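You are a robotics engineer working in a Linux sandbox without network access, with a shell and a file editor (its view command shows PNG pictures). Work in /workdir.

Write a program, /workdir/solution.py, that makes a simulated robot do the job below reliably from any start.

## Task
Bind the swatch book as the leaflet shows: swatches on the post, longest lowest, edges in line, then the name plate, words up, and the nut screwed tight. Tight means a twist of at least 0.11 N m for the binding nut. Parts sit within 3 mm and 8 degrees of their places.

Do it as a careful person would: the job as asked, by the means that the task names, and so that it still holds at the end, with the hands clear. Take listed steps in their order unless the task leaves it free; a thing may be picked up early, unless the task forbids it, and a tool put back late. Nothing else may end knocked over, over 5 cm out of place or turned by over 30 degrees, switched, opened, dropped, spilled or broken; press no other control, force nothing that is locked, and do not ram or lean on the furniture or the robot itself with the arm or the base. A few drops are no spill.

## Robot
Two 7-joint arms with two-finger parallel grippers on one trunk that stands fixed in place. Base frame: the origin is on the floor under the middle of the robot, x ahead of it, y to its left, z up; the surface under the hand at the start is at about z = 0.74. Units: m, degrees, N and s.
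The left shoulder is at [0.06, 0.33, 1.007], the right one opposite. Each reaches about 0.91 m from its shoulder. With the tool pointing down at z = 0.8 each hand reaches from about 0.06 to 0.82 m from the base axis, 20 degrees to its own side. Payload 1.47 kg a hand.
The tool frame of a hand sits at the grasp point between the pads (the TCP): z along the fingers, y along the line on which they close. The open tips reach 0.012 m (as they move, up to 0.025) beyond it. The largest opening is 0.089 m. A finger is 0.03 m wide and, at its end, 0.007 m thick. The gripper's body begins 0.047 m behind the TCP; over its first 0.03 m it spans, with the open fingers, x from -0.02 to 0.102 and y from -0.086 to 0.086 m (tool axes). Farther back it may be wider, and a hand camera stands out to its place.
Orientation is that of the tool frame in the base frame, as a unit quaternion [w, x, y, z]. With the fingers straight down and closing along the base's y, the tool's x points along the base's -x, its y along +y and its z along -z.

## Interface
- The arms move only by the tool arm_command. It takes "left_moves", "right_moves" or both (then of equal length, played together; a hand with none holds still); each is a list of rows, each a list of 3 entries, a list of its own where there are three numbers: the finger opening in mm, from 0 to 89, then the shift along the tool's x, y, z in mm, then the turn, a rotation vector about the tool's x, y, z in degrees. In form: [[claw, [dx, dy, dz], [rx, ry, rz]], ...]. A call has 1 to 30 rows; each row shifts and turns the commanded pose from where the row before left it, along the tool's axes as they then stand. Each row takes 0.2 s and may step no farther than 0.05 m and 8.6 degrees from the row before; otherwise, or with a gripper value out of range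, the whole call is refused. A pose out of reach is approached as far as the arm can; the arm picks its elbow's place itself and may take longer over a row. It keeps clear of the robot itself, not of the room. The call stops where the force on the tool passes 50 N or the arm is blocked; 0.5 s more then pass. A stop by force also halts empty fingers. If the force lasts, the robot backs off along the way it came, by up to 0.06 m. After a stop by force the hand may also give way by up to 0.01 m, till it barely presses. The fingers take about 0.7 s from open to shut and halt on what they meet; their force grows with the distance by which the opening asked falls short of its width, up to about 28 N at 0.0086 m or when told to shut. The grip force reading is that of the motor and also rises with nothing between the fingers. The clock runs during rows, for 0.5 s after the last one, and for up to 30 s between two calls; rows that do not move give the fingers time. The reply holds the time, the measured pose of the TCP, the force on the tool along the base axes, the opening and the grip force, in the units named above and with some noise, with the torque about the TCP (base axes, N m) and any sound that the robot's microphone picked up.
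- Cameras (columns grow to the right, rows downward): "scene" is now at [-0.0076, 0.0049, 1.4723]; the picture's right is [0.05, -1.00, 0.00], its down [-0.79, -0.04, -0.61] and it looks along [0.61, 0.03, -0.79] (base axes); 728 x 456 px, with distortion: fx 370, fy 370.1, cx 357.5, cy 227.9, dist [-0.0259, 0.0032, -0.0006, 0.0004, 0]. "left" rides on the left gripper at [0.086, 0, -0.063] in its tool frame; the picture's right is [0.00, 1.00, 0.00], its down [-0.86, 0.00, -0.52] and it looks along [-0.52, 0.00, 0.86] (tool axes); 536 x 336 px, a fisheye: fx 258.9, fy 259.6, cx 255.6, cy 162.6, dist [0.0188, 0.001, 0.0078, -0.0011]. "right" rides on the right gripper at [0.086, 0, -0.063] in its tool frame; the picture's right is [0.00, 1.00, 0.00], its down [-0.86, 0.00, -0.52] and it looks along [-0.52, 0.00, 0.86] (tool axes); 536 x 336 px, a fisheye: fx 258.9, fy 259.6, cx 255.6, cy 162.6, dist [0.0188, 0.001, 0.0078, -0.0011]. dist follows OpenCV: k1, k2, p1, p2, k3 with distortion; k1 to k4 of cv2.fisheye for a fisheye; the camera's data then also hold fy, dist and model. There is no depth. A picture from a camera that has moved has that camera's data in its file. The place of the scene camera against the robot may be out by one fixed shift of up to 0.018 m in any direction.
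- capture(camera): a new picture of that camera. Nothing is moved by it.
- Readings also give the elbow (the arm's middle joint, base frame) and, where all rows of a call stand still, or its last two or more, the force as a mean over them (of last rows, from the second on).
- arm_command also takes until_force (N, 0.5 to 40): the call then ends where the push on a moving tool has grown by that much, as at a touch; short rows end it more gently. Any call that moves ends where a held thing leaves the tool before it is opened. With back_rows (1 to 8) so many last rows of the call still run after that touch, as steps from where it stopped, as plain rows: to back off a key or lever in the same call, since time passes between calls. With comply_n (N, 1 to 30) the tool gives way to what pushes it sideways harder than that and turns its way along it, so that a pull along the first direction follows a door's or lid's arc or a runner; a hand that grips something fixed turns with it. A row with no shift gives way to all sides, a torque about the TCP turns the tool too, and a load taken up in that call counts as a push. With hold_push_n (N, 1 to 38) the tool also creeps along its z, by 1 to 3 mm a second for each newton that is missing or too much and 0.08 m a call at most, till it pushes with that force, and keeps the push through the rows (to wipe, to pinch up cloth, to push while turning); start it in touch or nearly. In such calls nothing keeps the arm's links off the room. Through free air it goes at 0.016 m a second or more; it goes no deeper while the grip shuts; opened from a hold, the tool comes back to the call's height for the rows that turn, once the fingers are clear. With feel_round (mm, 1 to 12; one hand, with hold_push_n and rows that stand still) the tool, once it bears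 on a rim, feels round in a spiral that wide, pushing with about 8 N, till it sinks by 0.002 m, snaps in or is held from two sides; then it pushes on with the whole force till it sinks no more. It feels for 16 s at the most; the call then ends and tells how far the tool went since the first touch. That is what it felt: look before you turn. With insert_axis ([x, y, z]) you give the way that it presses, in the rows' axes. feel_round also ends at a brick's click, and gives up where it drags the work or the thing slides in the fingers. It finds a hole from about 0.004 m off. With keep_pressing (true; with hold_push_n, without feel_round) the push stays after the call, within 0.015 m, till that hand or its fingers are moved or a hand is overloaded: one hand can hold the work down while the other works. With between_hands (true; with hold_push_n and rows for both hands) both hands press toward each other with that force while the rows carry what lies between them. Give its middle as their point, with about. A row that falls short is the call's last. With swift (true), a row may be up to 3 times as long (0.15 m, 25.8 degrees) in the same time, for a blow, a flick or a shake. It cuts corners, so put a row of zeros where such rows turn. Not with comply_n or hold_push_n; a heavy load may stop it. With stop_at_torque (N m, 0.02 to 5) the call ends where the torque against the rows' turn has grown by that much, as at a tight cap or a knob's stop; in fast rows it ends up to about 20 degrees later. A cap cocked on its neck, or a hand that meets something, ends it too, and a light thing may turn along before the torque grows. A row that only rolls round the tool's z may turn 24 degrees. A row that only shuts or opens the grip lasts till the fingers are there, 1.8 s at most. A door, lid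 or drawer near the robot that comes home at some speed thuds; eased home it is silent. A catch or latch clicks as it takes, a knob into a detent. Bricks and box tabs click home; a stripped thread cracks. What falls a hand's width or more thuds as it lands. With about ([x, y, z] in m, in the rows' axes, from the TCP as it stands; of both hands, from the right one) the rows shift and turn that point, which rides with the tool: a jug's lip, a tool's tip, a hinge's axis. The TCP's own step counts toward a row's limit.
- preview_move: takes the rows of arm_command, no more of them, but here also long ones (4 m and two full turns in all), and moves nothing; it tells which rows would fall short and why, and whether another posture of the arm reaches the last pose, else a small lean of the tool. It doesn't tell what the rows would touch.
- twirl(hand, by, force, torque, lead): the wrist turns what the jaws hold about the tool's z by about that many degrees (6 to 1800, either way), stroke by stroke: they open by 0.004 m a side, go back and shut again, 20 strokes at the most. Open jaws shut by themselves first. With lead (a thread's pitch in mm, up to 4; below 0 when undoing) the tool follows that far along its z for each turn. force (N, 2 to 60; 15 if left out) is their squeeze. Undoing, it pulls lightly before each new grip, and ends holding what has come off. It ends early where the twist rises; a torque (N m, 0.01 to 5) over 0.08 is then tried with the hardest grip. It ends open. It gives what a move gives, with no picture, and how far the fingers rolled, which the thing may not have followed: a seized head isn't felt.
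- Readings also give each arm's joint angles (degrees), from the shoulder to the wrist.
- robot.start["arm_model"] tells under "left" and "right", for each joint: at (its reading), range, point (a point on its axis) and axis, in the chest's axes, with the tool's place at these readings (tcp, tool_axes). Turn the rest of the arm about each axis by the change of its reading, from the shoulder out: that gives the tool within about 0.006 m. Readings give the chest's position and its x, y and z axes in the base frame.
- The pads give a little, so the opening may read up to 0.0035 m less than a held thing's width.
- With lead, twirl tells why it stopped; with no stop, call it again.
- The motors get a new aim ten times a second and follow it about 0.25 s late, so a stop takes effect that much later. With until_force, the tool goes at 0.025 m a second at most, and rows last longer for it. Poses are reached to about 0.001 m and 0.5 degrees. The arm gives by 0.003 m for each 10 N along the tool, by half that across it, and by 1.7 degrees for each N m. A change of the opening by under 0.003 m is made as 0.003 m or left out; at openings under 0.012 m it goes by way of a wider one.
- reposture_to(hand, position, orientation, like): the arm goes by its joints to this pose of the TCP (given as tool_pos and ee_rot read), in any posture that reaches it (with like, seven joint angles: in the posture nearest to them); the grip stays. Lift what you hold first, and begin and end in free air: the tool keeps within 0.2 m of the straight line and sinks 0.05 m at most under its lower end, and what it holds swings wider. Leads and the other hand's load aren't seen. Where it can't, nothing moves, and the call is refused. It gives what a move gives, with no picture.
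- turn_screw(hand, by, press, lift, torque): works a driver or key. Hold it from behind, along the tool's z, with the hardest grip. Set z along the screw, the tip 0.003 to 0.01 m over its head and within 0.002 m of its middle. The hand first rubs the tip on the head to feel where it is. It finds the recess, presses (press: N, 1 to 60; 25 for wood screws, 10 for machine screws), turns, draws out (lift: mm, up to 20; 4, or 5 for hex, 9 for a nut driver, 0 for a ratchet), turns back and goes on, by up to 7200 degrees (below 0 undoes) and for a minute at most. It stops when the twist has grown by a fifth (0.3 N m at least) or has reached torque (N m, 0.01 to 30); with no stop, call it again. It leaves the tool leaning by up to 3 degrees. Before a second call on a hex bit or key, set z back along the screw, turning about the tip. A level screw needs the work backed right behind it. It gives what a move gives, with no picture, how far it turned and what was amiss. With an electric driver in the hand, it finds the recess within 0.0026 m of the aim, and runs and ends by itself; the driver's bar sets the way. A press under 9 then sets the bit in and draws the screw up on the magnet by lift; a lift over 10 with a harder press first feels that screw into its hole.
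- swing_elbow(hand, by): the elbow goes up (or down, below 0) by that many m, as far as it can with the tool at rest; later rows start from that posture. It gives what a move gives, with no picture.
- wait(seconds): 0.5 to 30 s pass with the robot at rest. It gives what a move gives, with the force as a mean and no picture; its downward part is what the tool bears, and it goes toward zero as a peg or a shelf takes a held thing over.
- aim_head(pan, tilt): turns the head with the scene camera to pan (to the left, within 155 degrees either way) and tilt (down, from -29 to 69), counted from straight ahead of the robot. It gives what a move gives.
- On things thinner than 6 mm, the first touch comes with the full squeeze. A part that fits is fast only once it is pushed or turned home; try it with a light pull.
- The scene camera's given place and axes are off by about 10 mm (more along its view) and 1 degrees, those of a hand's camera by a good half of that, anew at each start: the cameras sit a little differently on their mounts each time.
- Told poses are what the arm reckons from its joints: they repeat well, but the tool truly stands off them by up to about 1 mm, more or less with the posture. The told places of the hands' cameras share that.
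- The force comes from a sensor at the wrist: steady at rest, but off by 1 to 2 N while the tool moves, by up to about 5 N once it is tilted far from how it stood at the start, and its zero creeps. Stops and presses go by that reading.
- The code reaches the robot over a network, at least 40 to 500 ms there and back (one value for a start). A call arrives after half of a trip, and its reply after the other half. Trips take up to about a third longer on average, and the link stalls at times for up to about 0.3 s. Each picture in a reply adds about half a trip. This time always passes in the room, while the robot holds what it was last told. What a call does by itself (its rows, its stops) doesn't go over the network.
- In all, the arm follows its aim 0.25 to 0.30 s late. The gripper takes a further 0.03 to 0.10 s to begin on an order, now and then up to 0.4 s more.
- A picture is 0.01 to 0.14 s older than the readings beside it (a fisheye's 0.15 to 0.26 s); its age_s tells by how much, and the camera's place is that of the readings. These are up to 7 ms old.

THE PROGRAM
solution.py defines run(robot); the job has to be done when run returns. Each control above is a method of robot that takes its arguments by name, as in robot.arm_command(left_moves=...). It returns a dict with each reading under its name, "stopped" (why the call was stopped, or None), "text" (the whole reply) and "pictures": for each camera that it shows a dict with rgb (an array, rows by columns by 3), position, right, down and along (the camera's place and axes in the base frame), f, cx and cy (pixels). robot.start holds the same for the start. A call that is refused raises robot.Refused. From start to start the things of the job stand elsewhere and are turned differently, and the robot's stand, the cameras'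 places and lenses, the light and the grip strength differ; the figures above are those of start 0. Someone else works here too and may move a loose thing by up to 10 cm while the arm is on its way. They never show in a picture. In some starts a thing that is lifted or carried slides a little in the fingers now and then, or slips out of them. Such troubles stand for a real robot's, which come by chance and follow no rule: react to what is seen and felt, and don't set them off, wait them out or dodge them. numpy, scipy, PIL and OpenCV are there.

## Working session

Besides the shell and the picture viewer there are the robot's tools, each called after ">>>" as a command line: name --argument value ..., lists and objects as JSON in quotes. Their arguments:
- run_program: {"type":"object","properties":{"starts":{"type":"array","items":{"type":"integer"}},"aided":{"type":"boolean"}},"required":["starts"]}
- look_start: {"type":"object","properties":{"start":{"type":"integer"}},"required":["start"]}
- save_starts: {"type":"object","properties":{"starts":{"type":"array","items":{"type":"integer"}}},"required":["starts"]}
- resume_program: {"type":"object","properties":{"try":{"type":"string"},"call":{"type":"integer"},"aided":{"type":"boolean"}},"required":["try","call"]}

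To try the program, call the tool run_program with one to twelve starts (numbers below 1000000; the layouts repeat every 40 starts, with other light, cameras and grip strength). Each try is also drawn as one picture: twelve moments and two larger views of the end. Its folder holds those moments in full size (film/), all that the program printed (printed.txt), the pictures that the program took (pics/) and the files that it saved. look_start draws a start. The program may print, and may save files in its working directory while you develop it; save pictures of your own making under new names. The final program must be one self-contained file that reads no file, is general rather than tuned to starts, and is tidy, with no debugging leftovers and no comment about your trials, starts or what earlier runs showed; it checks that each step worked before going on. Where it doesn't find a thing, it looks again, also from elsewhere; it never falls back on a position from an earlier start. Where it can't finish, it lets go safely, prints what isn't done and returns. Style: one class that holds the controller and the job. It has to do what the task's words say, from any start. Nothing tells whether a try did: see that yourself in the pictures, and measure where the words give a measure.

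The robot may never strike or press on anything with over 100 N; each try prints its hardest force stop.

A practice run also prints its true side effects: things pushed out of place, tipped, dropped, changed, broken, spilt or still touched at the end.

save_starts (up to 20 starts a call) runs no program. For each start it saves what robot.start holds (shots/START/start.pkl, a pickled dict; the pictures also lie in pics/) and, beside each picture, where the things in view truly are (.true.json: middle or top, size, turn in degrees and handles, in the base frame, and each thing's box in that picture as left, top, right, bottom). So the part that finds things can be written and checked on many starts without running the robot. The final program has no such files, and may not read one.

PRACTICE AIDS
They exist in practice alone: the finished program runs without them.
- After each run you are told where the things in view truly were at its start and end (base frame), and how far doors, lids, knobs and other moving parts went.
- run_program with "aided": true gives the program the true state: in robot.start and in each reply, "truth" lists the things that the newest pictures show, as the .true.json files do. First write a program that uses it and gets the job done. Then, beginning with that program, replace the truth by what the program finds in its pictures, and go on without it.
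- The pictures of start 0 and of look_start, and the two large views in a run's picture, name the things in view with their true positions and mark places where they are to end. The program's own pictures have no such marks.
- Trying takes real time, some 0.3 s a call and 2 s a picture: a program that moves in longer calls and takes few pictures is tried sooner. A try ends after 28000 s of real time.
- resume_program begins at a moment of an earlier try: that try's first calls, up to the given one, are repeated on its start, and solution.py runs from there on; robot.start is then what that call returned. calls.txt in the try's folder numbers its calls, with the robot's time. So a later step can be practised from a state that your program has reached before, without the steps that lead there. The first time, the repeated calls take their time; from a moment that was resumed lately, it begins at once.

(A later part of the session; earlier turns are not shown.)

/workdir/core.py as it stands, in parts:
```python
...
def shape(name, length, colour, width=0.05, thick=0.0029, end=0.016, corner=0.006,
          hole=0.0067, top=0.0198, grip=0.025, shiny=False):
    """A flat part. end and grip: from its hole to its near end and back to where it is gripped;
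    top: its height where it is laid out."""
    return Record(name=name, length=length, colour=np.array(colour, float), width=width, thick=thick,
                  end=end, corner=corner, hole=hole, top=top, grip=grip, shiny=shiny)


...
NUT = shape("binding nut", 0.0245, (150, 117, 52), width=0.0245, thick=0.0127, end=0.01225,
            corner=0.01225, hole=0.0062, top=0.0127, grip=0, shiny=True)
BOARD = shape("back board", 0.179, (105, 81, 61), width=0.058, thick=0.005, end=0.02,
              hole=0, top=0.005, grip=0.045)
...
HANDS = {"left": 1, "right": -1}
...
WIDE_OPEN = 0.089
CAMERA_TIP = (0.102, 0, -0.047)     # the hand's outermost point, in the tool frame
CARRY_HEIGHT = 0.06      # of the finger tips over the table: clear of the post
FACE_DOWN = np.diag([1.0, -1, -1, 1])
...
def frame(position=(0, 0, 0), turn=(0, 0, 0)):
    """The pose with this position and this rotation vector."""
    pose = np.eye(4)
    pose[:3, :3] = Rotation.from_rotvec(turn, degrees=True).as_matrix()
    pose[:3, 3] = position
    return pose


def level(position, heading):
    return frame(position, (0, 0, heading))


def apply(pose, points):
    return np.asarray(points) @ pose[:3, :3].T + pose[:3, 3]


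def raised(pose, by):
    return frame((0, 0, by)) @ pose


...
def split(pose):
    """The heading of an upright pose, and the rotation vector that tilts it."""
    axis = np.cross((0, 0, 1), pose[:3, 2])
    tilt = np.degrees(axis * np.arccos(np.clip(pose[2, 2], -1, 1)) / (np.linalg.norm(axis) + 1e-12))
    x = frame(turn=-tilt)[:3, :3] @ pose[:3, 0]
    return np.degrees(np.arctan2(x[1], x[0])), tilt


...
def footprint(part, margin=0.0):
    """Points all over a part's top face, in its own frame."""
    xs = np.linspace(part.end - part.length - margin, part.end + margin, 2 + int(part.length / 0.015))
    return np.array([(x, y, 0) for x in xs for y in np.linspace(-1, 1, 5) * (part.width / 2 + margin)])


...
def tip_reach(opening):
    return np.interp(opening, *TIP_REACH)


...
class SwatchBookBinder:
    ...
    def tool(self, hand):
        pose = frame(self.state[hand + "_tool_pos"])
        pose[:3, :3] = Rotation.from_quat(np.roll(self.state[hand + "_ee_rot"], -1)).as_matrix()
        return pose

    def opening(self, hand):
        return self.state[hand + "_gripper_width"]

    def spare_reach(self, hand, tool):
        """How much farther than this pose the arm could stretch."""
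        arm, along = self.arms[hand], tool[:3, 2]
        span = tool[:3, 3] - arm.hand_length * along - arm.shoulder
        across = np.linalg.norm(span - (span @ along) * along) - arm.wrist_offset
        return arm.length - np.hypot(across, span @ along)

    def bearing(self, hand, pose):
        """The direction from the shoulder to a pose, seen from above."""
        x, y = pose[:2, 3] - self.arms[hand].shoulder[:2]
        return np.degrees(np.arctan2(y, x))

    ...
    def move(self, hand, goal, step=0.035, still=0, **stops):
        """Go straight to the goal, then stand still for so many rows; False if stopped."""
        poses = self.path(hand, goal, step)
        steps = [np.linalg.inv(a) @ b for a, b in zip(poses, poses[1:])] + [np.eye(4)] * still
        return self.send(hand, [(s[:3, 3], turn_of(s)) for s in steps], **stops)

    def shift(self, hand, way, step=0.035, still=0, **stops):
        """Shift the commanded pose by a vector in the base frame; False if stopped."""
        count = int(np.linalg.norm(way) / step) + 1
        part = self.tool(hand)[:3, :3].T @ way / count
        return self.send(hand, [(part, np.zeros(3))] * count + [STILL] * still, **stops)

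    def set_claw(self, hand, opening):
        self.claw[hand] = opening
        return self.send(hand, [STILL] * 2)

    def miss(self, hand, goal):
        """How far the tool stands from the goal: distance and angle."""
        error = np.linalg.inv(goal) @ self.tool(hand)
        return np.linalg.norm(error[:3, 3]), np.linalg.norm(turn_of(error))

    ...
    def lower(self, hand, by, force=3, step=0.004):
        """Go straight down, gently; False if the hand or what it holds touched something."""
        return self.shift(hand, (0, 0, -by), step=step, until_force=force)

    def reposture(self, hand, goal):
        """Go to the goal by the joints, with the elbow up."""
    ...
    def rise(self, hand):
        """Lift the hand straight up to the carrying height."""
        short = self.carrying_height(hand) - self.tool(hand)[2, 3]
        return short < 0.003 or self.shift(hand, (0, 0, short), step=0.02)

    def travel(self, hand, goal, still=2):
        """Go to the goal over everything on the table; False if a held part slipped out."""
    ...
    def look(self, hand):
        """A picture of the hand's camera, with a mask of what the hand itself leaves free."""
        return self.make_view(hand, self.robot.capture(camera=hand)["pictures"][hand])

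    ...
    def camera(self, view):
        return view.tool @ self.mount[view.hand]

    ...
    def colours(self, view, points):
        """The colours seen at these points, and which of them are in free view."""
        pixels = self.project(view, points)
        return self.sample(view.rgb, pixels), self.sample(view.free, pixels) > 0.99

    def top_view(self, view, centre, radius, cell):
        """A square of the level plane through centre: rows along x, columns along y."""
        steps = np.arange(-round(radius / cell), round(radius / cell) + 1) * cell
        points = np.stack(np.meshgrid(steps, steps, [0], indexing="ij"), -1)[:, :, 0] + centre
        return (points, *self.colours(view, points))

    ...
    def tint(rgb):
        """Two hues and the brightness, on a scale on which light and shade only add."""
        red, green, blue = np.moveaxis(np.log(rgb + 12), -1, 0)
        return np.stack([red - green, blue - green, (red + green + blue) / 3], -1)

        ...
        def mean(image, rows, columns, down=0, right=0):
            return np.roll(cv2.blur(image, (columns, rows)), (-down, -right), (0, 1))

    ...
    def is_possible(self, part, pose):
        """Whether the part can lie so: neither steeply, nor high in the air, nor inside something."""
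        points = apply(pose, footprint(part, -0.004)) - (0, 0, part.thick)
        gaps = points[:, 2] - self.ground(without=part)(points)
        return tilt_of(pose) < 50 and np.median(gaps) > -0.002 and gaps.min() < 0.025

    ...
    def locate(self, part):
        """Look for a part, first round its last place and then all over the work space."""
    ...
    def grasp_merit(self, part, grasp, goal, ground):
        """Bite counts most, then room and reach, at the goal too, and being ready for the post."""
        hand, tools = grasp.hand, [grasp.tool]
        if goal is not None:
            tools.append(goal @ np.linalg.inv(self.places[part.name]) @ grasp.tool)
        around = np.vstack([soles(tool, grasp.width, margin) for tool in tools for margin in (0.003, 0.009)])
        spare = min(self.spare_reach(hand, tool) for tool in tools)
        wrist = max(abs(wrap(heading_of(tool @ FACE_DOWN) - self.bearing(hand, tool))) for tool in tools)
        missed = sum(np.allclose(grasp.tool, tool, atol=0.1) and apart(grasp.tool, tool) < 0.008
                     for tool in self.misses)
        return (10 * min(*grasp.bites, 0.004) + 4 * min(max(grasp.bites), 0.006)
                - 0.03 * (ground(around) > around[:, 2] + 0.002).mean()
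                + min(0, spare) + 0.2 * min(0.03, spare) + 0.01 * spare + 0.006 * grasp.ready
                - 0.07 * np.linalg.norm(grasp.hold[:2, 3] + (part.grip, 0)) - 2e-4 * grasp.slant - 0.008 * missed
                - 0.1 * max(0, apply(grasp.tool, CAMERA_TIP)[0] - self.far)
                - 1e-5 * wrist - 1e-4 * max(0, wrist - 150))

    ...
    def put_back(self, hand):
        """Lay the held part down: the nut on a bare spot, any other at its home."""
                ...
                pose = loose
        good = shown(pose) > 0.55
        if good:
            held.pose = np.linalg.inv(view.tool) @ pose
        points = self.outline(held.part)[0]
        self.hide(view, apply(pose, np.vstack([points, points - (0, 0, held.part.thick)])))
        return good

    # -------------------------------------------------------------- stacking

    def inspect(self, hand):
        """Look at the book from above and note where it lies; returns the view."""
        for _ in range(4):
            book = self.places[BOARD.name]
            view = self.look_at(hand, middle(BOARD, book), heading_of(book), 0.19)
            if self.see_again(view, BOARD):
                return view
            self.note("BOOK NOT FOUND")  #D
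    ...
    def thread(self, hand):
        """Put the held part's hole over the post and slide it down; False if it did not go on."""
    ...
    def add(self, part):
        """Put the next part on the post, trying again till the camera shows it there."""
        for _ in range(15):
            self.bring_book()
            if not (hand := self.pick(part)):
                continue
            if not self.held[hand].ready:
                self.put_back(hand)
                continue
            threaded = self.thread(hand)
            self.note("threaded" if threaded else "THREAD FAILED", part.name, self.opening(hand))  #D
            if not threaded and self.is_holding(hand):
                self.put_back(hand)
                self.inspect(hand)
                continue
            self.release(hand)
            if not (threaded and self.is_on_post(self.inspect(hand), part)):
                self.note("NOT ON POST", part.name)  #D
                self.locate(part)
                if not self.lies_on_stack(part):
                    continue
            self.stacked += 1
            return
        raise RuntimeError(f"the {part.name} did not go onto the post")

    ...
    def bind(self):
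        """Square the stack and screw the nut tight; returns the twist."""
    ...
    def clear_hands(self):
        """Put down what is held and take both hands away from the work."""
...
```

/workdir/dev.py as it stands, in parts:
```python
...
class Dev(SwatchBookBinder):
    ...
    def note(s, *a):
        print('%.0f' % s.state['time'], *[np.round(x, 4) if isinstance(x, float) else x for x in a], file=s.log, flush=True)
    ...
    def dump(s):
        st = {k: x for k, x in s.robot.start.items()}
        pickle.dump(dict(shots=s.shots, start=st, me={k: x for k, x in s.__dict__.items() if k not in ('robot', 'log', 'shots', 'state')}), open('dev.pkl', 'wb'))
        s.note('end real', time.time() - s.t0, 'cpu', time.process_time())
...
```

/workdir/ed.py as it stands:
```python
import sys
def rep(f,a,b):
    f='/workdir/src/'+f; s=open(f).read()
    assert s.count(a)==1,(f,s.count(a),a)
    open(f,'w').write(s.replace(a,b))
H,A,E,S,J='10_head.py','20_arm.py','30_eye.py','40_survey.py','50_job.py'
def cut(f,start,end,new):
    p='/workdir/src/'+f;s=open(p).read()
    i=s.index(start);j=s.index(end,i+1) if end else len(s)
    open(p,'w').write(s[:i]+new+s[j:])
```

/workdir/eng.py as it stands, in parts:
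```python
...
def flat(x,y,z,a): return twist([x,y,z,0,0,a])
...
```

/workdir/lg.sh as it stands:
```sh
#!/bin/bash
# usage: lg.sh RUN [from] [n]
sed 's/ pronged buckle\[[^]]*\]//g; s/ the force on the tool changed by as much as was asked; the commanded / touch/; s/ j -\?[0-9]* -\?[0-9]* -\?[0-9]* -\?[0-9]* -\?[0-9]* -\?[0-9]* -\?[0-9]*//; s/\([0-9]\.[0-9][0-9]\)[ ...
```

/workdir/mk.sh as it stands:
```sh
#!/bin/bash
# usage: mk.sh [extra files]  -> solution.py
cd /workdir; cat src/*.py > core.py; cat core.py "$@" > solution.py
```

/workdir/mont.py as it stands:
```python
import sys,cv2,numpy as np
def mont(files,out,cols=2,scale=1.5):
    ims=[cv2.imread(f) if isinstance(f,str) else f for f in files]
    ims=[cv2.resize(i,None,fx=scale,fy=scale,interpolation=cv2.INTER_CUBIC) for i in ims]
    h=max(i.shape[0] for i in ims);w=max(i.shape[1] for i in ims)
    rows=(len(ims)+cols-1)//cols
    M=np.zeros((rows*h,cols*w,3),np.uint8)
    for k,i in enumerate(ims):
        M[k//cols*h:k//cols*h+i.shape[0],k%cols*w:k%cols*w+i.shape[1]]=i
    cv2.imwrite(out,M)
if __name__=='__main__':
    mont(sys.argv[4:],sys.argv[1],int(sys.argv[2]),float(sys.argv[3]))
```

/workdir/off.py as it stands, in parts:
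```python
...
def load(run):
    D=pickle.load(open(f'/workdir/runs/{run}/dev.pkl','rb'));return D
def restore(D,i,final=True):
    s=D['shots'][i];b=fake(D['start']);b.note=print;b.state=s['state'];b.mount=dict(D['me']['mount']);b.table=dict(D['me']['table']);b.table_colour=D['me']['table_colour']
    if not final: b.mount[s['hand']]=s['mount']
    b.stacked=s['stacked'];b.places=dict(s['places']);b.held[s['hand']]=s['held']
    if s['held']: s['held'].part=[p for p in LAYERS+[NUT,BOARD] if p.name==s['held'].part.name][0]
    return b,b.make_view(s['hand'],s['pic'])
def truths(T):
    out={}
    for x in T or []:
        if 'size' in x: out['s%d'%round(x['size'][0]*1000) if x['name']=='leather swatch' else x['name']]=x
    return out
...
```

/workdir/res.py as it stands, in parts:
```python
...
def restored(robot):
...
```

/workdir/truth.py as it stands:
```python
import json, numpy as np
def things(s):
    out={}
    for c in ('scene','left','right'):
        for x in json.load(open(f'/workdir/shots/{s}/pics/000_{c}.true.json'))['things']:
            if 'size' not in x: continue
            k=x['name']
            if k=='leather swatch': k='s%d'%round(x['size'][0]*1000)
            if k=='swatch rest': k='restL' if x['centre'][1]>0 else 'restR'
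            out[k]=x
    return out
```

View /workdir/v/up.png

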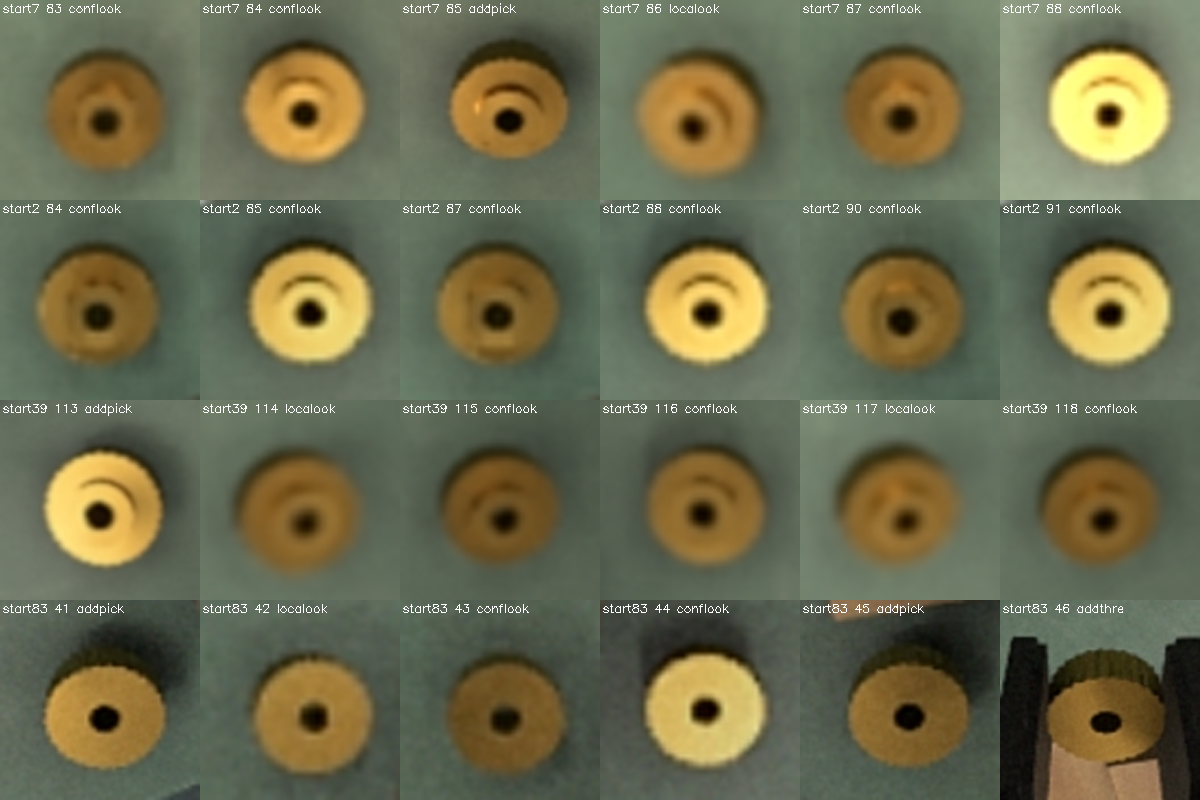

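```bash
cd /workdir; for x in "028_start3 680" "032_start47 505" "032_start47 815"; do set -- $x; W=170 ./lg.sh $1 $2 9; echo; done; python3 - <<'E'
import pickle
D=pickle.load(open('runs/031_start2/dev.pkl','rb'))
print(D['me']['arms']);m=D['start']['arm_model']
for h in m: print(h,m[h]['range'])
for r in ('030_start7','031_start2','031_start39'):
    D=pickle.load(open(f'runs/{r}/dev.pkl','rb'))
    print(r,[(i,s['tag'].split('/')[-2]+'/'+s['tag'].split('/')[-1],s['hand'][0]) for i,s in enumerate(D['shots']) if s['stacked']==9])
E
```

```text
682 look 47 left run/add/pick
682 seen binding nut [0.19 0.69 0.02] 0.0 [1. 1. 1. 1. 1.] True
689 stop left lower  touch F [0.1, 0.2, 0.2] p [0.4761, 0.1446, 0.7692]
689 at pick [ 0.68 -0.44  0.19] grip 0 turn 330 bite 9.3673
691 gripped binding nut 0.0248 16.2 [-0.97 -0.17 16.07] [-0.1, 0.3, -0.1] height 0.0636
694 stop left rise  the held thing left the tool; the commanded pose is now the measured  F [0.1, 0.8, -0.2] p [0.4754, 0.1449, 0.829]
694 PICK MISSED binding nut 0.0181
700 look 48 left pick/locate/look_at
703 look 49 left locate/confirm/look_at

508 look 41 right run/add/pick
508 seen binding nut [-0.15 -0.21  0.02] 0.0 [1. 1. 1. 1. 1.] True
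515 at pick [ 0.2  -0.06  0.84] [0. 0.] 30 bites [10.7 10.7]
517 gripped binding nut 0.025 16.5 [-0.2   0.02 14.9 ] [0.4, 0.3, 0.0] height 0.0624
519 stop right rise  the held thing left the tool; the commanded pose is now the measured  F [0.4, 0.3, -0.1] p [0.5371, -0.0044, 0.8282]
519 PICK MISSED binding nut 0.0179
525 look 42 right pick/locate/look_at binding nut[540, -2, 746, 56, 0]
527 look 43 right locate/confirm/look_at
533 look 44 right locate/confirm/look_at

817 look 56 left bind/inspect/look_at
817 seen back board [ 0.01  0.01 -0.  ] 0.0186 [0.95 0.9  0.61 0.74 0.  ] False
828 stop left square_up  the held thing left the tool; the commanded pose is now the measured  F [-0.2, 0.1, -0.3] p [0.6186, -0.0001, 0.7696]
828 squared 0.0499 [ 0.23 -0.14  0.7 ] [-0.2, 0.1, -0.3]
832 look 57 left bind/inspect/look_at
832 seen back board [ 0.8   0.18 -0.  ] -0.445 [0.95 0.9  0.71 0.78 0.  ] False
832 nut [-0.48  3.57  0.11] [1. 1. 1. 1. 1.] 0.7379
848 stop right lower  touch F [0.2, -0.1, 0.0] p [0.621, -0.133, 0.7736]
848 steady 0.0011 0.3889 True [ 0.31 -0.64 -0.1 ] [-9.3, 35.6, 25.7, 113.3, 44.9, 21.5, -100.9]

{'left': namespace(shoulder=array([0.0601, 0.33  , 1.007 ]), length=np.float64(0.6487413292461239), hand_length=np.float64(0.2468307), wrist_offset=np.float64(0.07602611637039616), wrist_sense=np.float64(1.0)), 'right': namespace(shoulder=array([ 0.0601, -0.33  ,  1.007 ]), length=np.float64(0.6488060579480697), hand_length=np.float64(0.24677920000000003), wrist_offset=np.float64(0.07600915286567721), wrist_sense=np.float64(-1.0))}
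left [[-175.0, 175.0], [-116.0, 118.0], [-175.0, 175.0], [-3.0, 181.0], [-175.0, 175.0], [-95.0, 178.0], [-175.0, 175.0]]
right [[-175.0, 175.0], [-116.0, 118.0], [-175.0, 175.0], [-3.0, 181.0], [-175.0, 175.0], [-95.0, 178.0], [-175.0, 175.0]]
030_start7 [(81, 'add/pick', 'r'), (82, 'locate/look_at', 'r'), (83, 'confirm/look_at', 'l'), (84, 'confirm/look_at', 'l'), (85, 'add/pick', 'l'), (86, 'locate/look_at', 'l'), (87, 'confirm/look_at', 'l'), (88, 'confirm/look_at', 'l'), (89, 'add/pick', 'l'), (90, 'add/thread', 'l'), (91, 'inspect/look_at', 'l')]
031_start2 [(82, 'add/pick', 'l'), (83, 'locate/look_at', 'l'), (84, 'confirm/look_at', 'l'), (85, 'confirm/look_at', 'l'), (86, 'locate/look_at', 'l'), (87, 'confirm/look_at', 'l'), (88, 'confirm/look_at', 'l'), (89, 'locate/look_at', 'l'), (90, 'confirm/look_at', 'l'), (91, 'confirm/look_at', 'l'), (92, 'add/pick', 'l'), (93, 'add/thread', 'l'), (94, 'inspect/look_at', 'l')]
031_start39 [(112, 'add/pick', 'l'), (113, 'add/pick', 'l'), (114, 'locate/look_at', 'l'), (115, 'confirm/look_at', 'l'), (116, 'confirm/look_at', 'l'), (117, 'locate/look_at', 'l'), (118, 'confirm/look_at', 'l'), (119, 'confirm/look_at', 'l'), (120, 'confirm/look_at', 'l'), (121, 'confirm/look_at', 'l'), (122, 'locate/look_at', 'r'), (123, 'confirm/look_at', 'l'), (124, 'confirm/look_at', 'l'), (125, 'add/pick', 'l'), (126, 'add/pick', 'r'), (127, 'add/thread', 'r'), (128, 'inspect/look_at', 'r')]
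```

```bash
cd /workdir; cat > x_lean.py <<'E'
def run(robot):
    b=Dev(robot)
    hand='left'
    b.reposture('right',level((0.45,-0.46,0.94),0)@FACE_DOWN)
    for spot in ((0.52,0.0),(0.43,0.15)):
        p=np.array([*spot,0.87]);bear=b.bearing(hand,frame(p))
        for rel in range(-150,181,30):
            up=level(p,bear+rel)@frame((0,0,0.025))@FACE_DOWN
            b.reposture(hand,raised(up,0.05)); b.move(hand,up)
            out=[]
            for pitch in (-60,25):
                g=level(p,bear+rel)@frame(turn=(0,-pitch,0))@frame((0,0,0.025))@FACE_DOWN
                t=b.state['time']
                ok=b.move(hand,g,still=1);d,a=b.miss(hand,g)
                out.append('%s %.3f %.1f t%.0f j%s el%.2f sp%.2f'%(ok,d,a,b.state['time']-t,np.round(b.state[hand+'_joint angles']).astype(int).tolist(),b.state[hand+'_elbow'][2],b.spare_reach(hand,g)))
                if pitch<0: pass
            b.move(hand,up)
            print(spot,rel,*out,sep=' | ')
E
python3 - <<'E'
from core import *
g=level((0,0,0),0)@frame(turn=(0,60,0))@FACE_DOWN
print(np.round(g[:3,:3],2))
g=level((0,0,0),0)@frame(turn=(0,-60,0))@FACE_DOWN
print(np.round(g[:3,:3],2))
E
sed -i 's/for pitch in (-60,25)/for pitch in (60,-25)/' x_lean.py; ./mk.sh dev.py x_lean.py
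```

```text
[[ 0.5   0.   -0.87]
 [ 0.   -1.    0.  ]
 [-0.87  0.   -0.5 ]]
[[ 0.5   0.    0.87]
 [ 0.   -1.    0.  ]
 [ 0.87  0.   -0.5 ]]
```

>>> run_program --starts '[2]' --aided true

```text
start 2: the program ran to its end; ended at 238 s after 121 calls; force stops 0; side effects: none; picture: runs/038_start2/film.png
truly, at the start (base frame, m): back board middle [0.631, 0.096, 0.762], turned -84.0 degrees; leather swatch middle [0.637, -0.152, 0.758], turned -112.0 degrees; leather swatch middle [0.587, 0.294, 0.758], turned -93.0 degrees; leather swatch middle [0.492, -0.094, 0.758], turned -112.0 degrees; leather swatch middle [0.743, 0.286, 0.758], turned -93.0 degrees; leather swatch middle [0.509, 0.297, 0.758], turned -93.0 degrees; leather swatch middle [0.709, -0.181, 0.758], turned -112.0 degrees; leather swatch middle [0.665, 0.29, 0.758], turned -93.0 degrees; leather swatch middle [0.565, -0.123, 0.758], turned -112.0 degrees; name plate middle [0.464, 0.106, 0.758], turned -70.0 degrees; binding nut middle [0.726, 0.073, 0.746], turned 143.0 degrees; plate block middle [0.464, 0.106, 0.748], turned -70.0 degrees; swatch rest middle [0.601, -0.137, 0.748], turned -112.0 degrees; swatch rest middle [0.626, 0.292, 0.748], turned -93.0 degrees; brown mailer left inner wall middle [0.59, -0.341, 0.741], turned to 0.0 degrees (shut 90.0, open 0.0); brown mailer left wall top middle [0.59, -0.375, 0.741], turned to 0.0 degrees (shut 90.0, open 0.0)
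truly, at the end (base frame, m): back board middle [0.631, 0.096, 0.762], turned -84.0 degrees; leather swatch middle [0.637, -0.152, 0.758], turned -112.0 degrees; leather swatch middle [0.587, 0.294, 0.758], turned -93.0 degrees; leather swatch middle [0.492, -0.094, 0.758], turned -112.0 degrees; leather swatch middle [0.743, 0.286, 0.758], turned -93.0 degrees; leather swatch middle [0.509, 0.297, 0.758], turned -93.0 degrees; leather swatch middle [0.709, -0.181, 0.758], turned -112.0 degrees; leather swatch middle [0.665, 0.29, 0.758], turned -93.0 degrees; leather swatch middle [0.565, -0.123, 0.758], turned -112.0 degrees; name plate middle [0.464, 0.106, 0.758], turned -70.0 degrees; binding nut middle [0.726, 0.073, 0.746], turned 143.0 degrees; plate block middle [0.464, 0.106, 0.748], turned -70.0 degrees; brown mailer left front ear middle [0.506, -0.421, 0.741], turned to -0.0 degrees (shut 90.0, open 0.0); brown mailer front wall middle [0.505, -0.53, 0.741], turned to 0.0 degrees (shut 90.0, open 0.0); brown mailer left outer wall middle [0.59, -0.41, 0.741], turned to -0.0 degrees (shut 90.0, open 0.0); brown mailer middle [0.59, -0.53, 0.741], turned -90.0 degrees
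truly, parts that move: brown mailer left inner wall turns from 90 (shut) to 0 (open) degrees: 0 at the start, 0 to 0 on the way, 0 at the end; brown mailer left wall top turns from 90 (shut) to 0 (open) degrees: 0 at the start, 0 to 0 on the way, 0 at the end; brown mailer left front ear turns from 90 (shut) to 0 (open) degrees: -0 at the start, -0 to -0 on the way, -0 at the end; brown mailer front wall turns from 90 (shut) to 0 (open) degrees: 0 at the start, 0 to 0 on the way, 0 at the end; brown mailer left outer wall turns from 90 (shut) to 0 (open) degrees: -0 at the start, -0 to -0 on the way, -0 at the end
3 | True 0.001 0.2 t3 j[25, 36, 3, 79, 18, 82, 46] el1.21 sp0.08
(0.52, 0.0) | 90 | True 0.001 0.4 t2 j[71, 42, -18, 86, -44, 82, 128] el1.19 sp0.11 | True 0.000 0.1 t3 j[25, 26, 1, 97, 27, 65, 67] el1.25 sp0.13
(0.52, 0.0) | 120 | True 0.001 3.3 t2 j[57, 75, -13, 24, -30, 121, 126] el1.03 sp-0.01 | True 0.001 0.2 t3 j[23, 16, 5, 113, 32, 45, 91] el1.27 sp0.19
(0.52, 0.0) | 150 | True 0.010 25.7 t2 j[45, 66, -8, 29, -7, 116, 152] el1.08 sp-0.09 | True 0.001 0.3 t2 j[31, 10, 2, 124, 30, 27, 122] el1.29 sp0.24
(0.52, 0.0) | 180 | True 0.012 30.0 t2 j[32, 66, 15, 28, -12, 117, -176] el1.08 sp-0.12 | True 0.000 0.2 t2 j[-5, 12, 40, 129, -20, 18, -166] el1.29 sp0.26
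(0.43, 0.15) | -150 | True 0.002 0.4 t2 j[27, 48, -19, 72, 26, 122, -170] el1.16 sp0.06 | True 0.000 0.3 t3 j[41, -18, -12, 154, -40, 27, -114] el1.30 sp0.39
(0.43, 0.15) | -120 | True 0.001 0.3 t2 j[8, 33, -6, 96, 35, 103, -153] el1.22 sp0.14 | True 0.000 0.5 t3 j[26, -10, 10, 144, -34, 42, -84] el1.30 sp0.34
(0.43, 0.15) | -90 | True 0.000 0.3 t2 j[14, 19, -18, 121, 53, 88, -148] el1.27 sp0.24 | True 0.001 0.1 t3 j[35, -1, 4, 132, -29, 58, -60] el1.30 sp0.28
(0.43, 0.15) | -60 | True 0.001 0.4 t2 j[25, 1, -28, 145, 72, 66, -143] el1.30 sp0.37 | True 0.000 0.2 t3 j[32, 7, 4, 120, -20, 70, -39] el1.29 sp0.22
(0.43, 0.15) | -30 | True 0.001 0.4 t2 j[69, -29, -58, 160, 110, 19, -155] el1.28 sp0.48 | True 0.001 0.2 t3 j[30, 14, 2, 112, -10, 78, -19] el1.28 sp0.18
(0.43, 0.15) | 0 | True 0.001 0.6 t2 j[33, 9, -8, 177, -2, -66, 1] el1.29 sp0.50 | True 0.001 0.4 t3 j[20, 16, 6, 108, -1, 81, 1] el1.27 sp0.17
(0.43, 0.15) | 30 | True 0.001 0.3 t2 j[-15, -28, 56, 161, -110, 21, 154] el1.28 sp0.48 | True 0.000 0.4 t3 j[22, 13, -2, 112, 10, 78, 19] el1.28 sp0.18
(0.43, 0.15) | 60 | True 0.001 0.3 t2 j[24, 1, 32, 146, -73, 66, 142] el1.30 sp0.37 | True 0.001 0.4 t3 j[16, 8, -1, 120, 20, 70, 39] el1.29 sp0.22
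(0.43, 0.15) | 90 | True 0.001 0.5 t2 j[36, 19, 21, 122, -54, 88, 148] el1.27 sp0.24 | True 0.001 0.5 t3 j[13, -1, 0, 133, 29, 58, 60] el1.30 sp0.28
(0.43, 0.15) | 120 | True 0.001 0.4 t2 j[39, 34, 11, 96, -37, 104, 154] el1.22 sp0.14 | True 0.001 0.3 t3 j[19, -10, -4, 145, 35, 42, 83] el1.31 sp0.34
(0.43, 0.15) | 150 | True 0.000 0.3 t2 j[28, 48, 16, 72, -25, 121, 168] el1.17 sp0.06 | True 0.001 0.1 t3 j[14, -17, 9, 155, 38, 26, 114] el1.30 sp0.39
(0.43, 0.15) | 180 | True 0.001 0.3 t3 j[175, -71, -114, 59, -34, 135, -149] el1.08 sp0.04 | True 0.001 0.1 t3 j[98, -62, -71, 153, -82, 57, -126] el1.16 sp0.41
```

```bash
cd /workdir; cat runs/038_start2/printed.txt
```

```text
(0.52, 0.0) | -150 | True 0.011 25.7 t2 j[26, 66, 12, 29, 5, 116, -151] el1.08 sp-0.09 | True 0.002 0.3 t3 j[35, 11, 4, 124, -31, 28, -122] el1.28 sp0.24
(0.52, 0.0) | -120 | True 0.002 2.8 t2 j[14, 78, 20, 21, 24, 121, -124] el1.02 sp-0.01 | True 0.000 0.3 t3 j[43, 16, 1, 113, -33, 46, -90] el1.27 sp0.19
(0.52, 0.0) | -90 | True 0.001 0.1 t2 j[2, 42, 15, 87, 45, 83, -129] el1.19 sp0.11 | True 0.001 0.2 t3 j[48, 26, -2, 97, -26, 64, -67] el1.25 sp0.13
(0.52, 0.0) | -60 | True 0.000 0.2 t2 j[1, 23, 16, 118, 71, 57, -131] el1.26 sp0.23 | True 0.001 0.1 t3 j[45, 36, -2, 78, -19, 82, -46] el1.21 sp0.08
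(0.52, 0.0) | -30 | True 0.001 0.1 t2 j[7, 11, 20, 133, 112, 34, -142] el1.29 sp0.33 | True 0.000 0.3 t3 j[40, 46, 1, 61, -11, 96, -24] el1.17 sp0.04
(0.52, 0.0) | 0 | True 0.002 0.3 t2 j[33, 21, 3, 149, 1, -49, -1] el1.26 sp0.35 | True 0.001 0.2 t3 j[36, 51, 0, 52, 0, 102, 0] el1.15 sp0.02
(0.52, 0.0) | 30 | True 0.001 0.3 t2 j[68, 11, -23, 133, -113, 33, 143] el1.29 sp0.33 | True 0.000 0.2 t3 j[31, 46, -1, 62, 11, 95, 24] el1.17 sp0.04
(0.52, 0.0) | 60 | True 0.001 0.4 t2 j[71, 23, -17, 118, -72, 57, 132] el1.26 sp0.23 | True 0.001 0.2 t3 j[25, 36, 3, 79, 18, 82, 46] el1.21 sp0.08
(0.52, 0.0) | 90 | True 0.001 0.4 t2 j[71, 42, -18, 86, -44, 82, 128] el1.19 sp0.11 | True 0.000 0.1 t3 j[25, 26, 1, 97, 27, 65, 67] el1.25 sp0.13
(0.52, 0.0) | 120 | True 0.001 3.3 t2 j[57, 75, -13, 24, -30, 121, 126] el1.03 sp-0.01 | True 0.001 0.2 t3 j[23, 16, 5, 113, 32, 45, 91] el1.27 sp0.19
(0.52, 0.0) | 150 | True 0.010 25.7 t2 j[45, 66, -8, 29, -7, 116, 152] el1.08 sp-0.09 | True 0.001 0.3 t2 j[31, 10, 2, 124, 30, 27, 122] el1.29 sp0.24
(0.52, 0.0) | 180 | True 0.012 30.0 t2 j[32, 66, 15, 28, -12, 117, -176] el1.08 sp-0.12 | True 0.000 0.2 t2 j[-5, 12, 40, 129, -20, 18, -166] el1.29 sp0.26
(0.43, 0.15) | -150 | True 0.002 0.4 t2 j[27, 48, -19, 72, 26, 122, -170] el1.16 sp0.06 | True 0.000 0.3 t3 j[41, -18, -12, 154, -40, 27, -114] el1.30 sp0.39
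(0.43, 0.15) | -120 | True 0.001 0.3 t2 j[8, 33, -6, 96, 35, 103, -153] el1.22 sp0.14 | True 0.000 0.5 t3 j[26, -10, 10, 144, -34, 42, -84] el1.30 sp0.34
(0.43, 0.15) | -90 | True 0.000 0.3 t2 j[14, 19, -18, 121, 53, 88, -148] el1.27 sp0.24 | True 0.001 0.1 t3 j[35, -1, 4, 132, -29, 58, -60] el1.30 sp0.28
(0.43, 0.15) | -60 | True 0.001 0.4 t2 j[25, 1, -28, 145, 72, 66, -143] el1.30 sp0.37 | True 0.000 0.2 t3 j[32, 7, 4, 120, -20, 70, -39] el1.29 sp0.22
(0.43, 0.15) | -30 | True 0.001 0.4 t2 j[69, -29, -58, 160, 110, 19, -155] el1.28 sp0.48 | True 0.001 0.2 t3 j[30, 14, 2, 112, -10, 78, -19] el1.28 sp0.18
(0.43, 0.15) | 0 | True 0.001 0.6 t2 j[33, 9, -8, 177, -2, -66, 1] el1.29 sp0.50 | True 0.001 0.4 t3 j[20, 16, 6, 108, -1, 81, 1] el1.27 sp0.17
(0.43, 0.15) | 30 | True 0.001 0.3 t2 j[-15, -28, 56, 161, -110, 21, 154] el1.28 sp0.48 | True 0.000 0.4 t3 j[22, 13, -2, 112, 10, 78, 19] el1.28 sp0.18
(0.43, 0.15) | 60 | True 0.001 0.3 t2 j[24, 1, 32, 146, -73, 66, 142] el1.30 sp0.37 | True 0.001 0.4 t3 j[16, 8, -1, 120, 20, 70, 39] el1.29 sp0.22
(0.43, 0.15) | 90 | True 0.001 0.5 t2 j[36, 19, 21, 122, -54, 88, 148] el1.27 sp0.24 | True 0.001 0.5 t3 j[13, -1, 0, 133, 29, 58, 60] el1.30 sp0.28
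(0.43, 0.15) | 120 | True 0.001 0.4 t2 j[39, 34, 11, 96, -37, 104, 154] el1.22 sp0.14 | True 0.001 0.3 t3 j[19, -10, -4, 145, 35, 42, 83] el1.31 sp0.34
(0.43, 0.15) | 150 | True 0.000 0.3 t2 j[28, 48, 16, 72, -25, 121, 168] el1.17 sp0.06 | True 0.001 0.1 t3 j[14, -17, 9, 155, 38, 26, 114] el1.30 sp0.39
(0.43, 0.15) | 180 | True 0.001 0.3 t3 j[175, -71, -114, 59, -34, 135, -149] el1.08 sp0.04 | True 0.001 0.1 t3 j[98, -62, -71, 153, -82, 57, -126] el1.16 sp0.41
```

```bash
cd /workdir; export OMP_NUM_THREADS=1 OPENBLAS_NUM_THREADS=1; ./mk.sh; cat > t_up.py <<'E'
from off import *
import os
def metric(b,view,pose):
    points, rgb, _ = b.top_view(view, pose[:3, 3], 0.006, 0.0005)
    hole = points[np.unravel_index(cv2.blur(rgb.sum(2), (9, 9)).argmin(), rgb.shape[:2])]
    x, y = (b.camera(view)[:3, 3] - hole)[:2]
    toward = level(hole, np.degrees(np.arctan2(y, x)))
    rays = [[(r, y, 0) for y in (-0.002, 0, 0.002)] for r in np.arange(0.0045, 0.0101, 0.0005)]
    light = b.tint(b.colours(view, apply(toward, rays))[0])[..., 2].mean(1)
    return light[:3].mean()-light[5:].min(),1000*(hole-pose[:3,3])[:2]
ims=[];R={}
for run in sorted(os.listdir('runs')):
    if run[:3] not in('028','029','030','031','032','033','037'): continue
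    D=load(run)
    for i,s in enumerate(D['shots']):
        T=truths(s['truth'])
        kind=s['tag'].split('/')[-1]
        if s['stacked']!=9 or 'binding nut' not in T or kind not in('pick','thread'): continue
        t=T['binding nut'];b,v=restore(D,i);b.note=lambda *a:None
        pose=v.tool@s['held'].pose if kind=='thread' else b.places[NUT.name]
        if np.linalg.norm(pose[:2,3]-t['centre'][:2])>0.006: continue
        m=metric(b,v,pose);R.setdefault((kind,t['tilt']>90),[]).append(m[0])
        if t['tilt']>90 or m[0]>0.12:
            print(run,i,kind,t['tilt'],m)
            im=b.top_view(v,pose[:3,3],0.02,0.0002)[1];ims.append(im[...,::-1].astype(np.uint8))
for k,v in R.items(): print(k,len(v),np.sort(v)[[0,1,-3,-2,-1]])
cv2.imwrite('v/up.png',np.hstack(ims[:8]))
E
python3 t_up.py
```

```text
030_start7 85 pick 180 (np.float32(1.1443646), array([-1. ,  0.5]))
030_start7 89 pick 180 (np.float32(1.2705357), array([-0.5,  1. ]))
030_start7 90 thread 179 (np.float32(1.1966226), array([-3.5,  1. ]))
031_start2 92 pick 180 (np.float32(1.521836), array([0. , 0.5]))
031_start2 93 thread 180 (np.float32(1.2668505), array([-3.5,  1.5]))
031_start39 125 pick 180 (np.float32(0.94966006), array([-0.5,  0. ]))
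031_start39 126 pick 180 (np.float32(0.704438), array([1. , 2.5]))
031_start39 127 thread 180 (np.float32(1.9194014), array([-2. ,  2.5]))
('pick', False) 55 [-0.01 -0.    0.07  0.07  0.09]
('thread', False) 39 [-0.01 -0.01  0.11  0.11  0.11]
('pick', True) 5 [0.7  0.95 1.14 1.27 1.52]
('thread', True) 3 [1.2  1.27 1.2  1.27 1.92]
```

View /workdir/v/up.png

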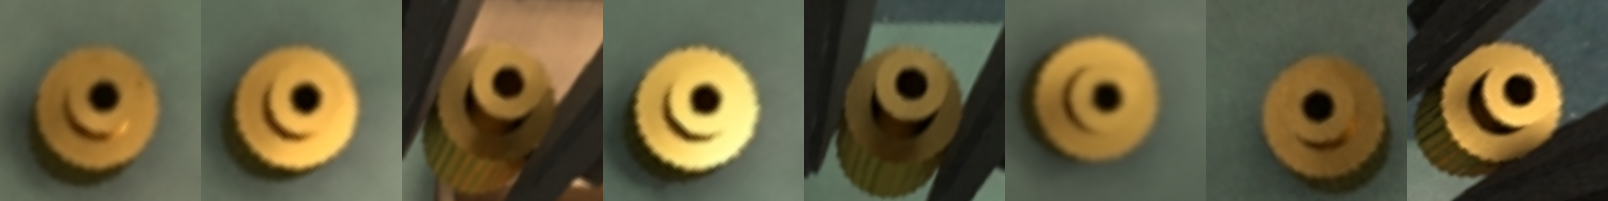

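```bash
cd /workdir; grep -h "confirm binding\|seen binding\|NOT FOUND bind" runs/030_start7/dev.txt runs/031_start2/dev.txt runs/031_start39/dev.txt | cut -c1-170
```

```text
1129 seen binding nut [1.13 2.16 0.02] 0.0 [1. 1. 1. 1. 1.] True
1174 confirm binding nut [513.84  29.55 750.63] 0.0029 8.0973 [1. 1. 1. 1.] [1. 1. 1. 1.] [np.True_, np.True_] True
1181 seen binding nut [ 1.75 -0.84 -0.01] -0.0029 [1.   1.   1.   1.   0.25] True
1209 confirm binding nut [425.14  11.89 751.16] 0.3186 11.8087 [1. 1. 1. 1.] [1. 1. 1. 1.] [np.True_, np.True_] True
1215 seen binding nut [ 1.71 -1.26 -0.01] -0.3186 [1.  1.  1.  1.  0.3] True
890 seen binding nut [-1.23 -1.73  0.01] 0.0 [1. 1. 1. 1. 1.] True
920 confirm binding nut [530.97 166.41 749.47] 0.0394 4.5735 [1. 1. 1. 1.] [1. 1. 1. 1.] [np.True_, np.True_] False
935 confirm binding nut [531.25 166.42 749.75] -0.0508 5.5726 [1. 1. 1. 1.] [1. 1. 1. 1.] [np.True_, np.True_] False
950 confirm binding nut [530.99 166.28 750.16] 0.325 5.7523 [1. 1. 1. 1.] [1. 1. 1. 1.] [np.True_, np.True_] True
954 seen binding nut [ 1.84 -1.58 -0.01] -0.325 [1.  1.  1.  1.  0.3] True
1395 seen binding nut [0.12 1.19 0.02] 0.0 [1. 1. 1. 1. 1.] True
1418 seen binding nut [-0.37 -0.32  0.  ] 0.0 [0.   0.   0.16 0.38 0.  ] False
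1418 NOT FOUND binding nut
1431 confirm binding nut [772.09  62.76 749.1 ] -0.0131 4.0004 [1. 1. 1. 1.] [1. 1. 1. 1.] [np.True_, np.True_] False
1446 confirm binding nut [772.02  63.14 749.43] 0.506 4.3303 [1. 1. 1. 1.] [1. 1. 1. 1.] [np.True_, np.True_] False
1459 confirm binding nut [769.42  67.36 756.14] -0.9656 12.2179 [1. 1. 1. 1.] [0.3  0.06 0.26 0.75] [np.True_, np.True_] True
1488 confirm binding nut [772.24  62.41 750.29] -0.3873 12.4387 [1. 1. 1. 1.] [1. 1. 1. 1.] [np.True_, np.True_] True
1492 seen binding nut [-0.27 -1.93 -0.02] 0.3873 [1.  1.  1.  1.  0.4] True
1524 seen binding nut [ 3.91  3.78 -0.02] 74.9408 [1.  1.  1.  1.  0.3] True
```

```bash
cd /workdir; python3 - <<'E'
from ed import *
rep(H,'''BOARD = shape("back board"''','''WHEEL = 0.009            # the nut's thickness without its boss
BOARD = shape("back board"''')
rep(H,'''CARRY_HEIGHT = 0.06 ''','''# Points all over the hand's body and camera, in the tool frame.
HULL = np.array([(x, y, z) for x, reach, z in ((-0.02, 0.086, -0.047), (-0.02, 0.086, -0.077), (-0.04, 0.05, -0.1),
                                               (-0.04, 0.05, -0.13), (0.06, 0.04, -0.047), (0.102, 0.04, -0.047))
                 for y in np.linspace(-reach, reach, 15)])
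CARRY_HEIGHT = 0.06 ''')
rep(H,'''CAMERA_TIP = (0.102, 0, -0.047)     # the hand's outermost point, in the tool frame
''','')
rep(J,"apply(grasp.tool, CAMERA_TIP)[0] - self.far)","apply(grasp.tool, HULL[-8])[0] - self.far)")
rep(S,"""        points = apply(pose, footprint(part, -0.004)) - (0, 0, part.thick)
        gaps""","""        points = apply(pose, footprint(part, -0.004)) - (0, 0, WHEEL if part is NUT else part.thick)
        gaps""")
rep(J,'''    # -------------------------------------------------------------- stacking
''','''    def is_boss_up(self, hand):
        """Whether the held nut shows, beside its hole, the dark wall of the boss that belongs underneath."""
        view = self.look(hand)
        face = view.tool @ frame(self.held[hand].pose[:3, 3]) @ FACE_DOWN
        grid = 0.0005 * np.array([[(x, y, 0) for y in range(-14, 15)] for x in range(-14, 25)])
        light = self.tint(self.colours(view, apply(face, grid))[0])[..., 2]
        row, column = np.unravel_index(cv2.blur(light, (9, 9))[:19].argmin(), (19, 29))
        profile = light[row + 9:row + 21, max(0, column - 4):column + 5].mean(1)
        self.note("boss", row, column, profile)  #D
        return profile[:3].mean() - profile[5:].min() > 0.45

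    def quarter_turns(self, hand, heading):
        """The tool's poses to take and to set down the nut: flat to on its rim, then on its rim to flat."""
        def tool(height, lean, along):
            centre = (*self.places[NUT.name][:2, 3], self.table[hand] + height)
            return (level(centre, heading) @ frame(turn=(0, -lean, 0)) @ FACE_DOWN
                    @ frame((along, 0, 0.003 - tip_reach(NUT.width))))

        return [(tool(WHEEL / 2, 65, 0.0125), tool(NUT.width / 2, -22, 0.0125)),
                (tool(NUT.width / 2, 65, 0.004), tool(NUT.thick - WHEEL / 2, -22, 0.004))]

    def turn_over(self):
        """Turn the nut over where it lies, leaning the hand whichever way leaves it most room."""
        def margin(hand, heading):
            tools = [tool for pair in self.quarter_turns(hand, heading) for tool in pair]
            hull = np.vstack([apply(tool, HULL) for tool in tools])
            return min(*(hull[:, 2] - ground(hull)), *(self.spare_reach(hand, tool) - 0.02 for tool in tools))

        ground, nut = self.ground(without=NUT), self.places[NUT.name]
        hand, heading = max(((hand, self.bearing(hand, nut) + side * turn) for hand in HANDS
                             for turn in range(60, 111, 10) for side in (1, -1)), key=lambda way: margin(*way))
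        self.note("TURN OVER", hand, heading - self.bearing(hand, nut), margin(hand, heading))  #D
        for take, lay in self.quarter_turns(hand, heading):
            self.set_claw(hand, NUT.width + 0.012)
            self.travel(hand, raised(take, 0.07))
            self.lower(hand, self.tool(hand)[2, 3] - take[2, 3])
            self.note("take", 1000 * (self.tool(hand) - take)[:3, 3], self.state[hand + "_joint angles"])  #D
            self.set_claw(hand, NUT.width - 0.006)
            gripped = abs(self.opening(hand) - NUT.width) < 0.0025
            if gripped and self.shift(hand, (0, 0, 0.04)) and self.move(hand, raised(lay, 0.03), still=1):
                self.lower(hand, 0.031, force=2.5, step=0.003)
            self.note("lay", gripped, self.opening(hand), 1000 * (self.tool(hand) - lay)[:3, 3])  #D
            self.set_claw(hand, NUT.width + 0.012)
            self.rise(hand)
            if not gripped:
                return

    # -------------------------------------------------------------- stacking
''')
rep(J,'''            threaded = self.thread(hand)
''','''            if part is NUT and self.is_boss_up(hand):
                self.put_back(hand)
                self.locate(NUT)
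                self.turn_over()
                continue
            threaded = self.thread(hand)
''')
E
cat > x_flip.py <<'E'
def run(robot):
    b=restored(robot)
    b.stacked=9
    try:
        b.locate(NUT); b.add(NUT); print(b.bind()); b.clear_hands()
    finally:
        b.dump()
E
python3 res.py 031_start2 83 x_flip.py
```

```text
call 536 hand left add/locate/look_at stacked 9
```

```bash
cd /workdir; python3 - <<'E'
from ed import *
rep(H,'''# Points all over the hand's body''','''CAMERA_TIP = (0.102, 0, -0.047)     # the hand's outermost point, in the tool frame
# Points all over the hand's body''')
rep(J,"HULL[-8]","CAMERA_TIP")
E
python3 res.py 031_start2 83 x_flip.py
```

```text
call 536 hand left add/locate/look_at stacked 9
```

>>> resume_program --try "031_start2" --call 536 --aided true

```text
start 2: the program ran to its end; ended at 1221 s after 189 calls; force stops 0; side effects: none; picture: runs/039_start2/film.png
truly, at the start (base frame, m): back board middle [0.631, 0.096, 0.762], turned -84.0 degrees; leather swatch middle [0.637, -0.152, 0.758], turned -112.0 degrees; leather swatch middle [0.587, 0.294, 0.758], turned -93.0 degrees; leather swatch middle [0.492, -0.094, 0.758], turned -112.0 degrees; leather swatch middle [0.743, 0.286, 0.758], turned -93.0 degrees; leather swatch middle [0.509, 0.297, 0.758], turned -93.0 degrees; leather swatch middle [0.709, -0.181, 0.758], turned -112.0 degrees; leather swatch middle [0.665, 0.29, 0.758], turned -93.0 degrees; leather swatch middle [0.565, -0.123, 0.758], turned -112.0 degrees; name plate middle [0.464, 0.106, 0.758], turned -70.0 degrees; binding nut middle [0.726, 0.073, 0.746], turned 143.0 degrees; plate block middle [0.464, 0.106, 0.748], turned -70.0 degrees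; swatch rest middle [0.601, -0.137, 0.748], turned -112.0 degrees; swatch rest middle [0.626, 0.292, 0.748], turned -93.0 degrees; brown mailer left inner wall middle [0.59, -0.341, 0.741], turned to 0.0 degrees (shut 90.0, open 0.0); brown mailer left wall top middle [0.59, -0.375, 0.741], turned to 0.0 degrees (shut 90.0, open 0.0)
truly, at the end (base frame, m): back board middle [0.602, 0.066, 0.762], turned -66.0 degrees; leather swatch middle [0.598, 0.075, 0.746], turned -67.0 degrees; leather swatch middle [0.595, 0.081, 0.749], turned -67.0 degrees; leather swatch middle [0.593, 0.086, 0.752], turned -67.0 degrees; leather swatch middle [0.59, 0.093, 0.755], turned -67.0 degrees; leather swatch middle [0.588, 0.098, 0.758], turned -67.0 degrees; leather swatch middle [0.585, 0.105, 0.761], turned -67.0 degrees; leather swatch middle [0.582, 0.111, 0.764], turned -67.0 degrees; leather swatch middle [0.58, 0.117, 0.767], turned -67.0 degrees; name plate middle [0.577, 0.123, 0.771], turned -67.0 degrees; binding nut middle [0.574, 0.131, 0.779], turned 174.0 degrees; brown mailer left front ear middle [0.506, -0.421, 0.741], turned to -0.0 degrees (shut 90.0, open 0.0); brown mailer front wall middle [0.505, -0.53, 0.741], turned to 0.0 degrees (shut 90.0, open 0.0); brown mailer left outer wall middle [0.59, -0.41, 0.741], turned to -0.0 degrees (shut 90.0, open 0.0); brown mailer middle [0.59, -0.53, 0.741], turned -90.0 degrees; brown mailer left wall top middle [0.59, -0.375, 0.741], turned to 0.0 degrees (shut 90.0, open 0.0)
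truly, parts that move: brown mailer left inner wall turns from 90 (shut) to 0 (open) degrees: 0 at the start, 0 to 0 on the way, 0 at the end; brown mailer left wall top turns from 90 (shut) to 0 (open) degrees: 0 at the start, 0 to 0 on the way, 0 at the end; brown mailer left front ear turns from 90 (shut) to 0 (open) degrees: -0 at the start, -0 to -0 on the way, -0 at the end; brown mailer front wall turns from 90 (shut) to 0 (open) degrees: 0 at the start, 0 to 0 on the way, 0 at the end; brown mailer left outer wall turns from 90 (shut) to 0 (open) degrees: -0 at the start, -0 to -0 on the way, -0 at the end; brown mailer left back ear turns from 90 (shut) to 0 (open) degrees: 0 at the start, 0 to 0 on the way, 0 at the end; brown mailer left lid wing turns from 90 (shut) to 0 (open) degrees: 0 at the start, 0 to 0 on the way, 0 at the end
0.24
```

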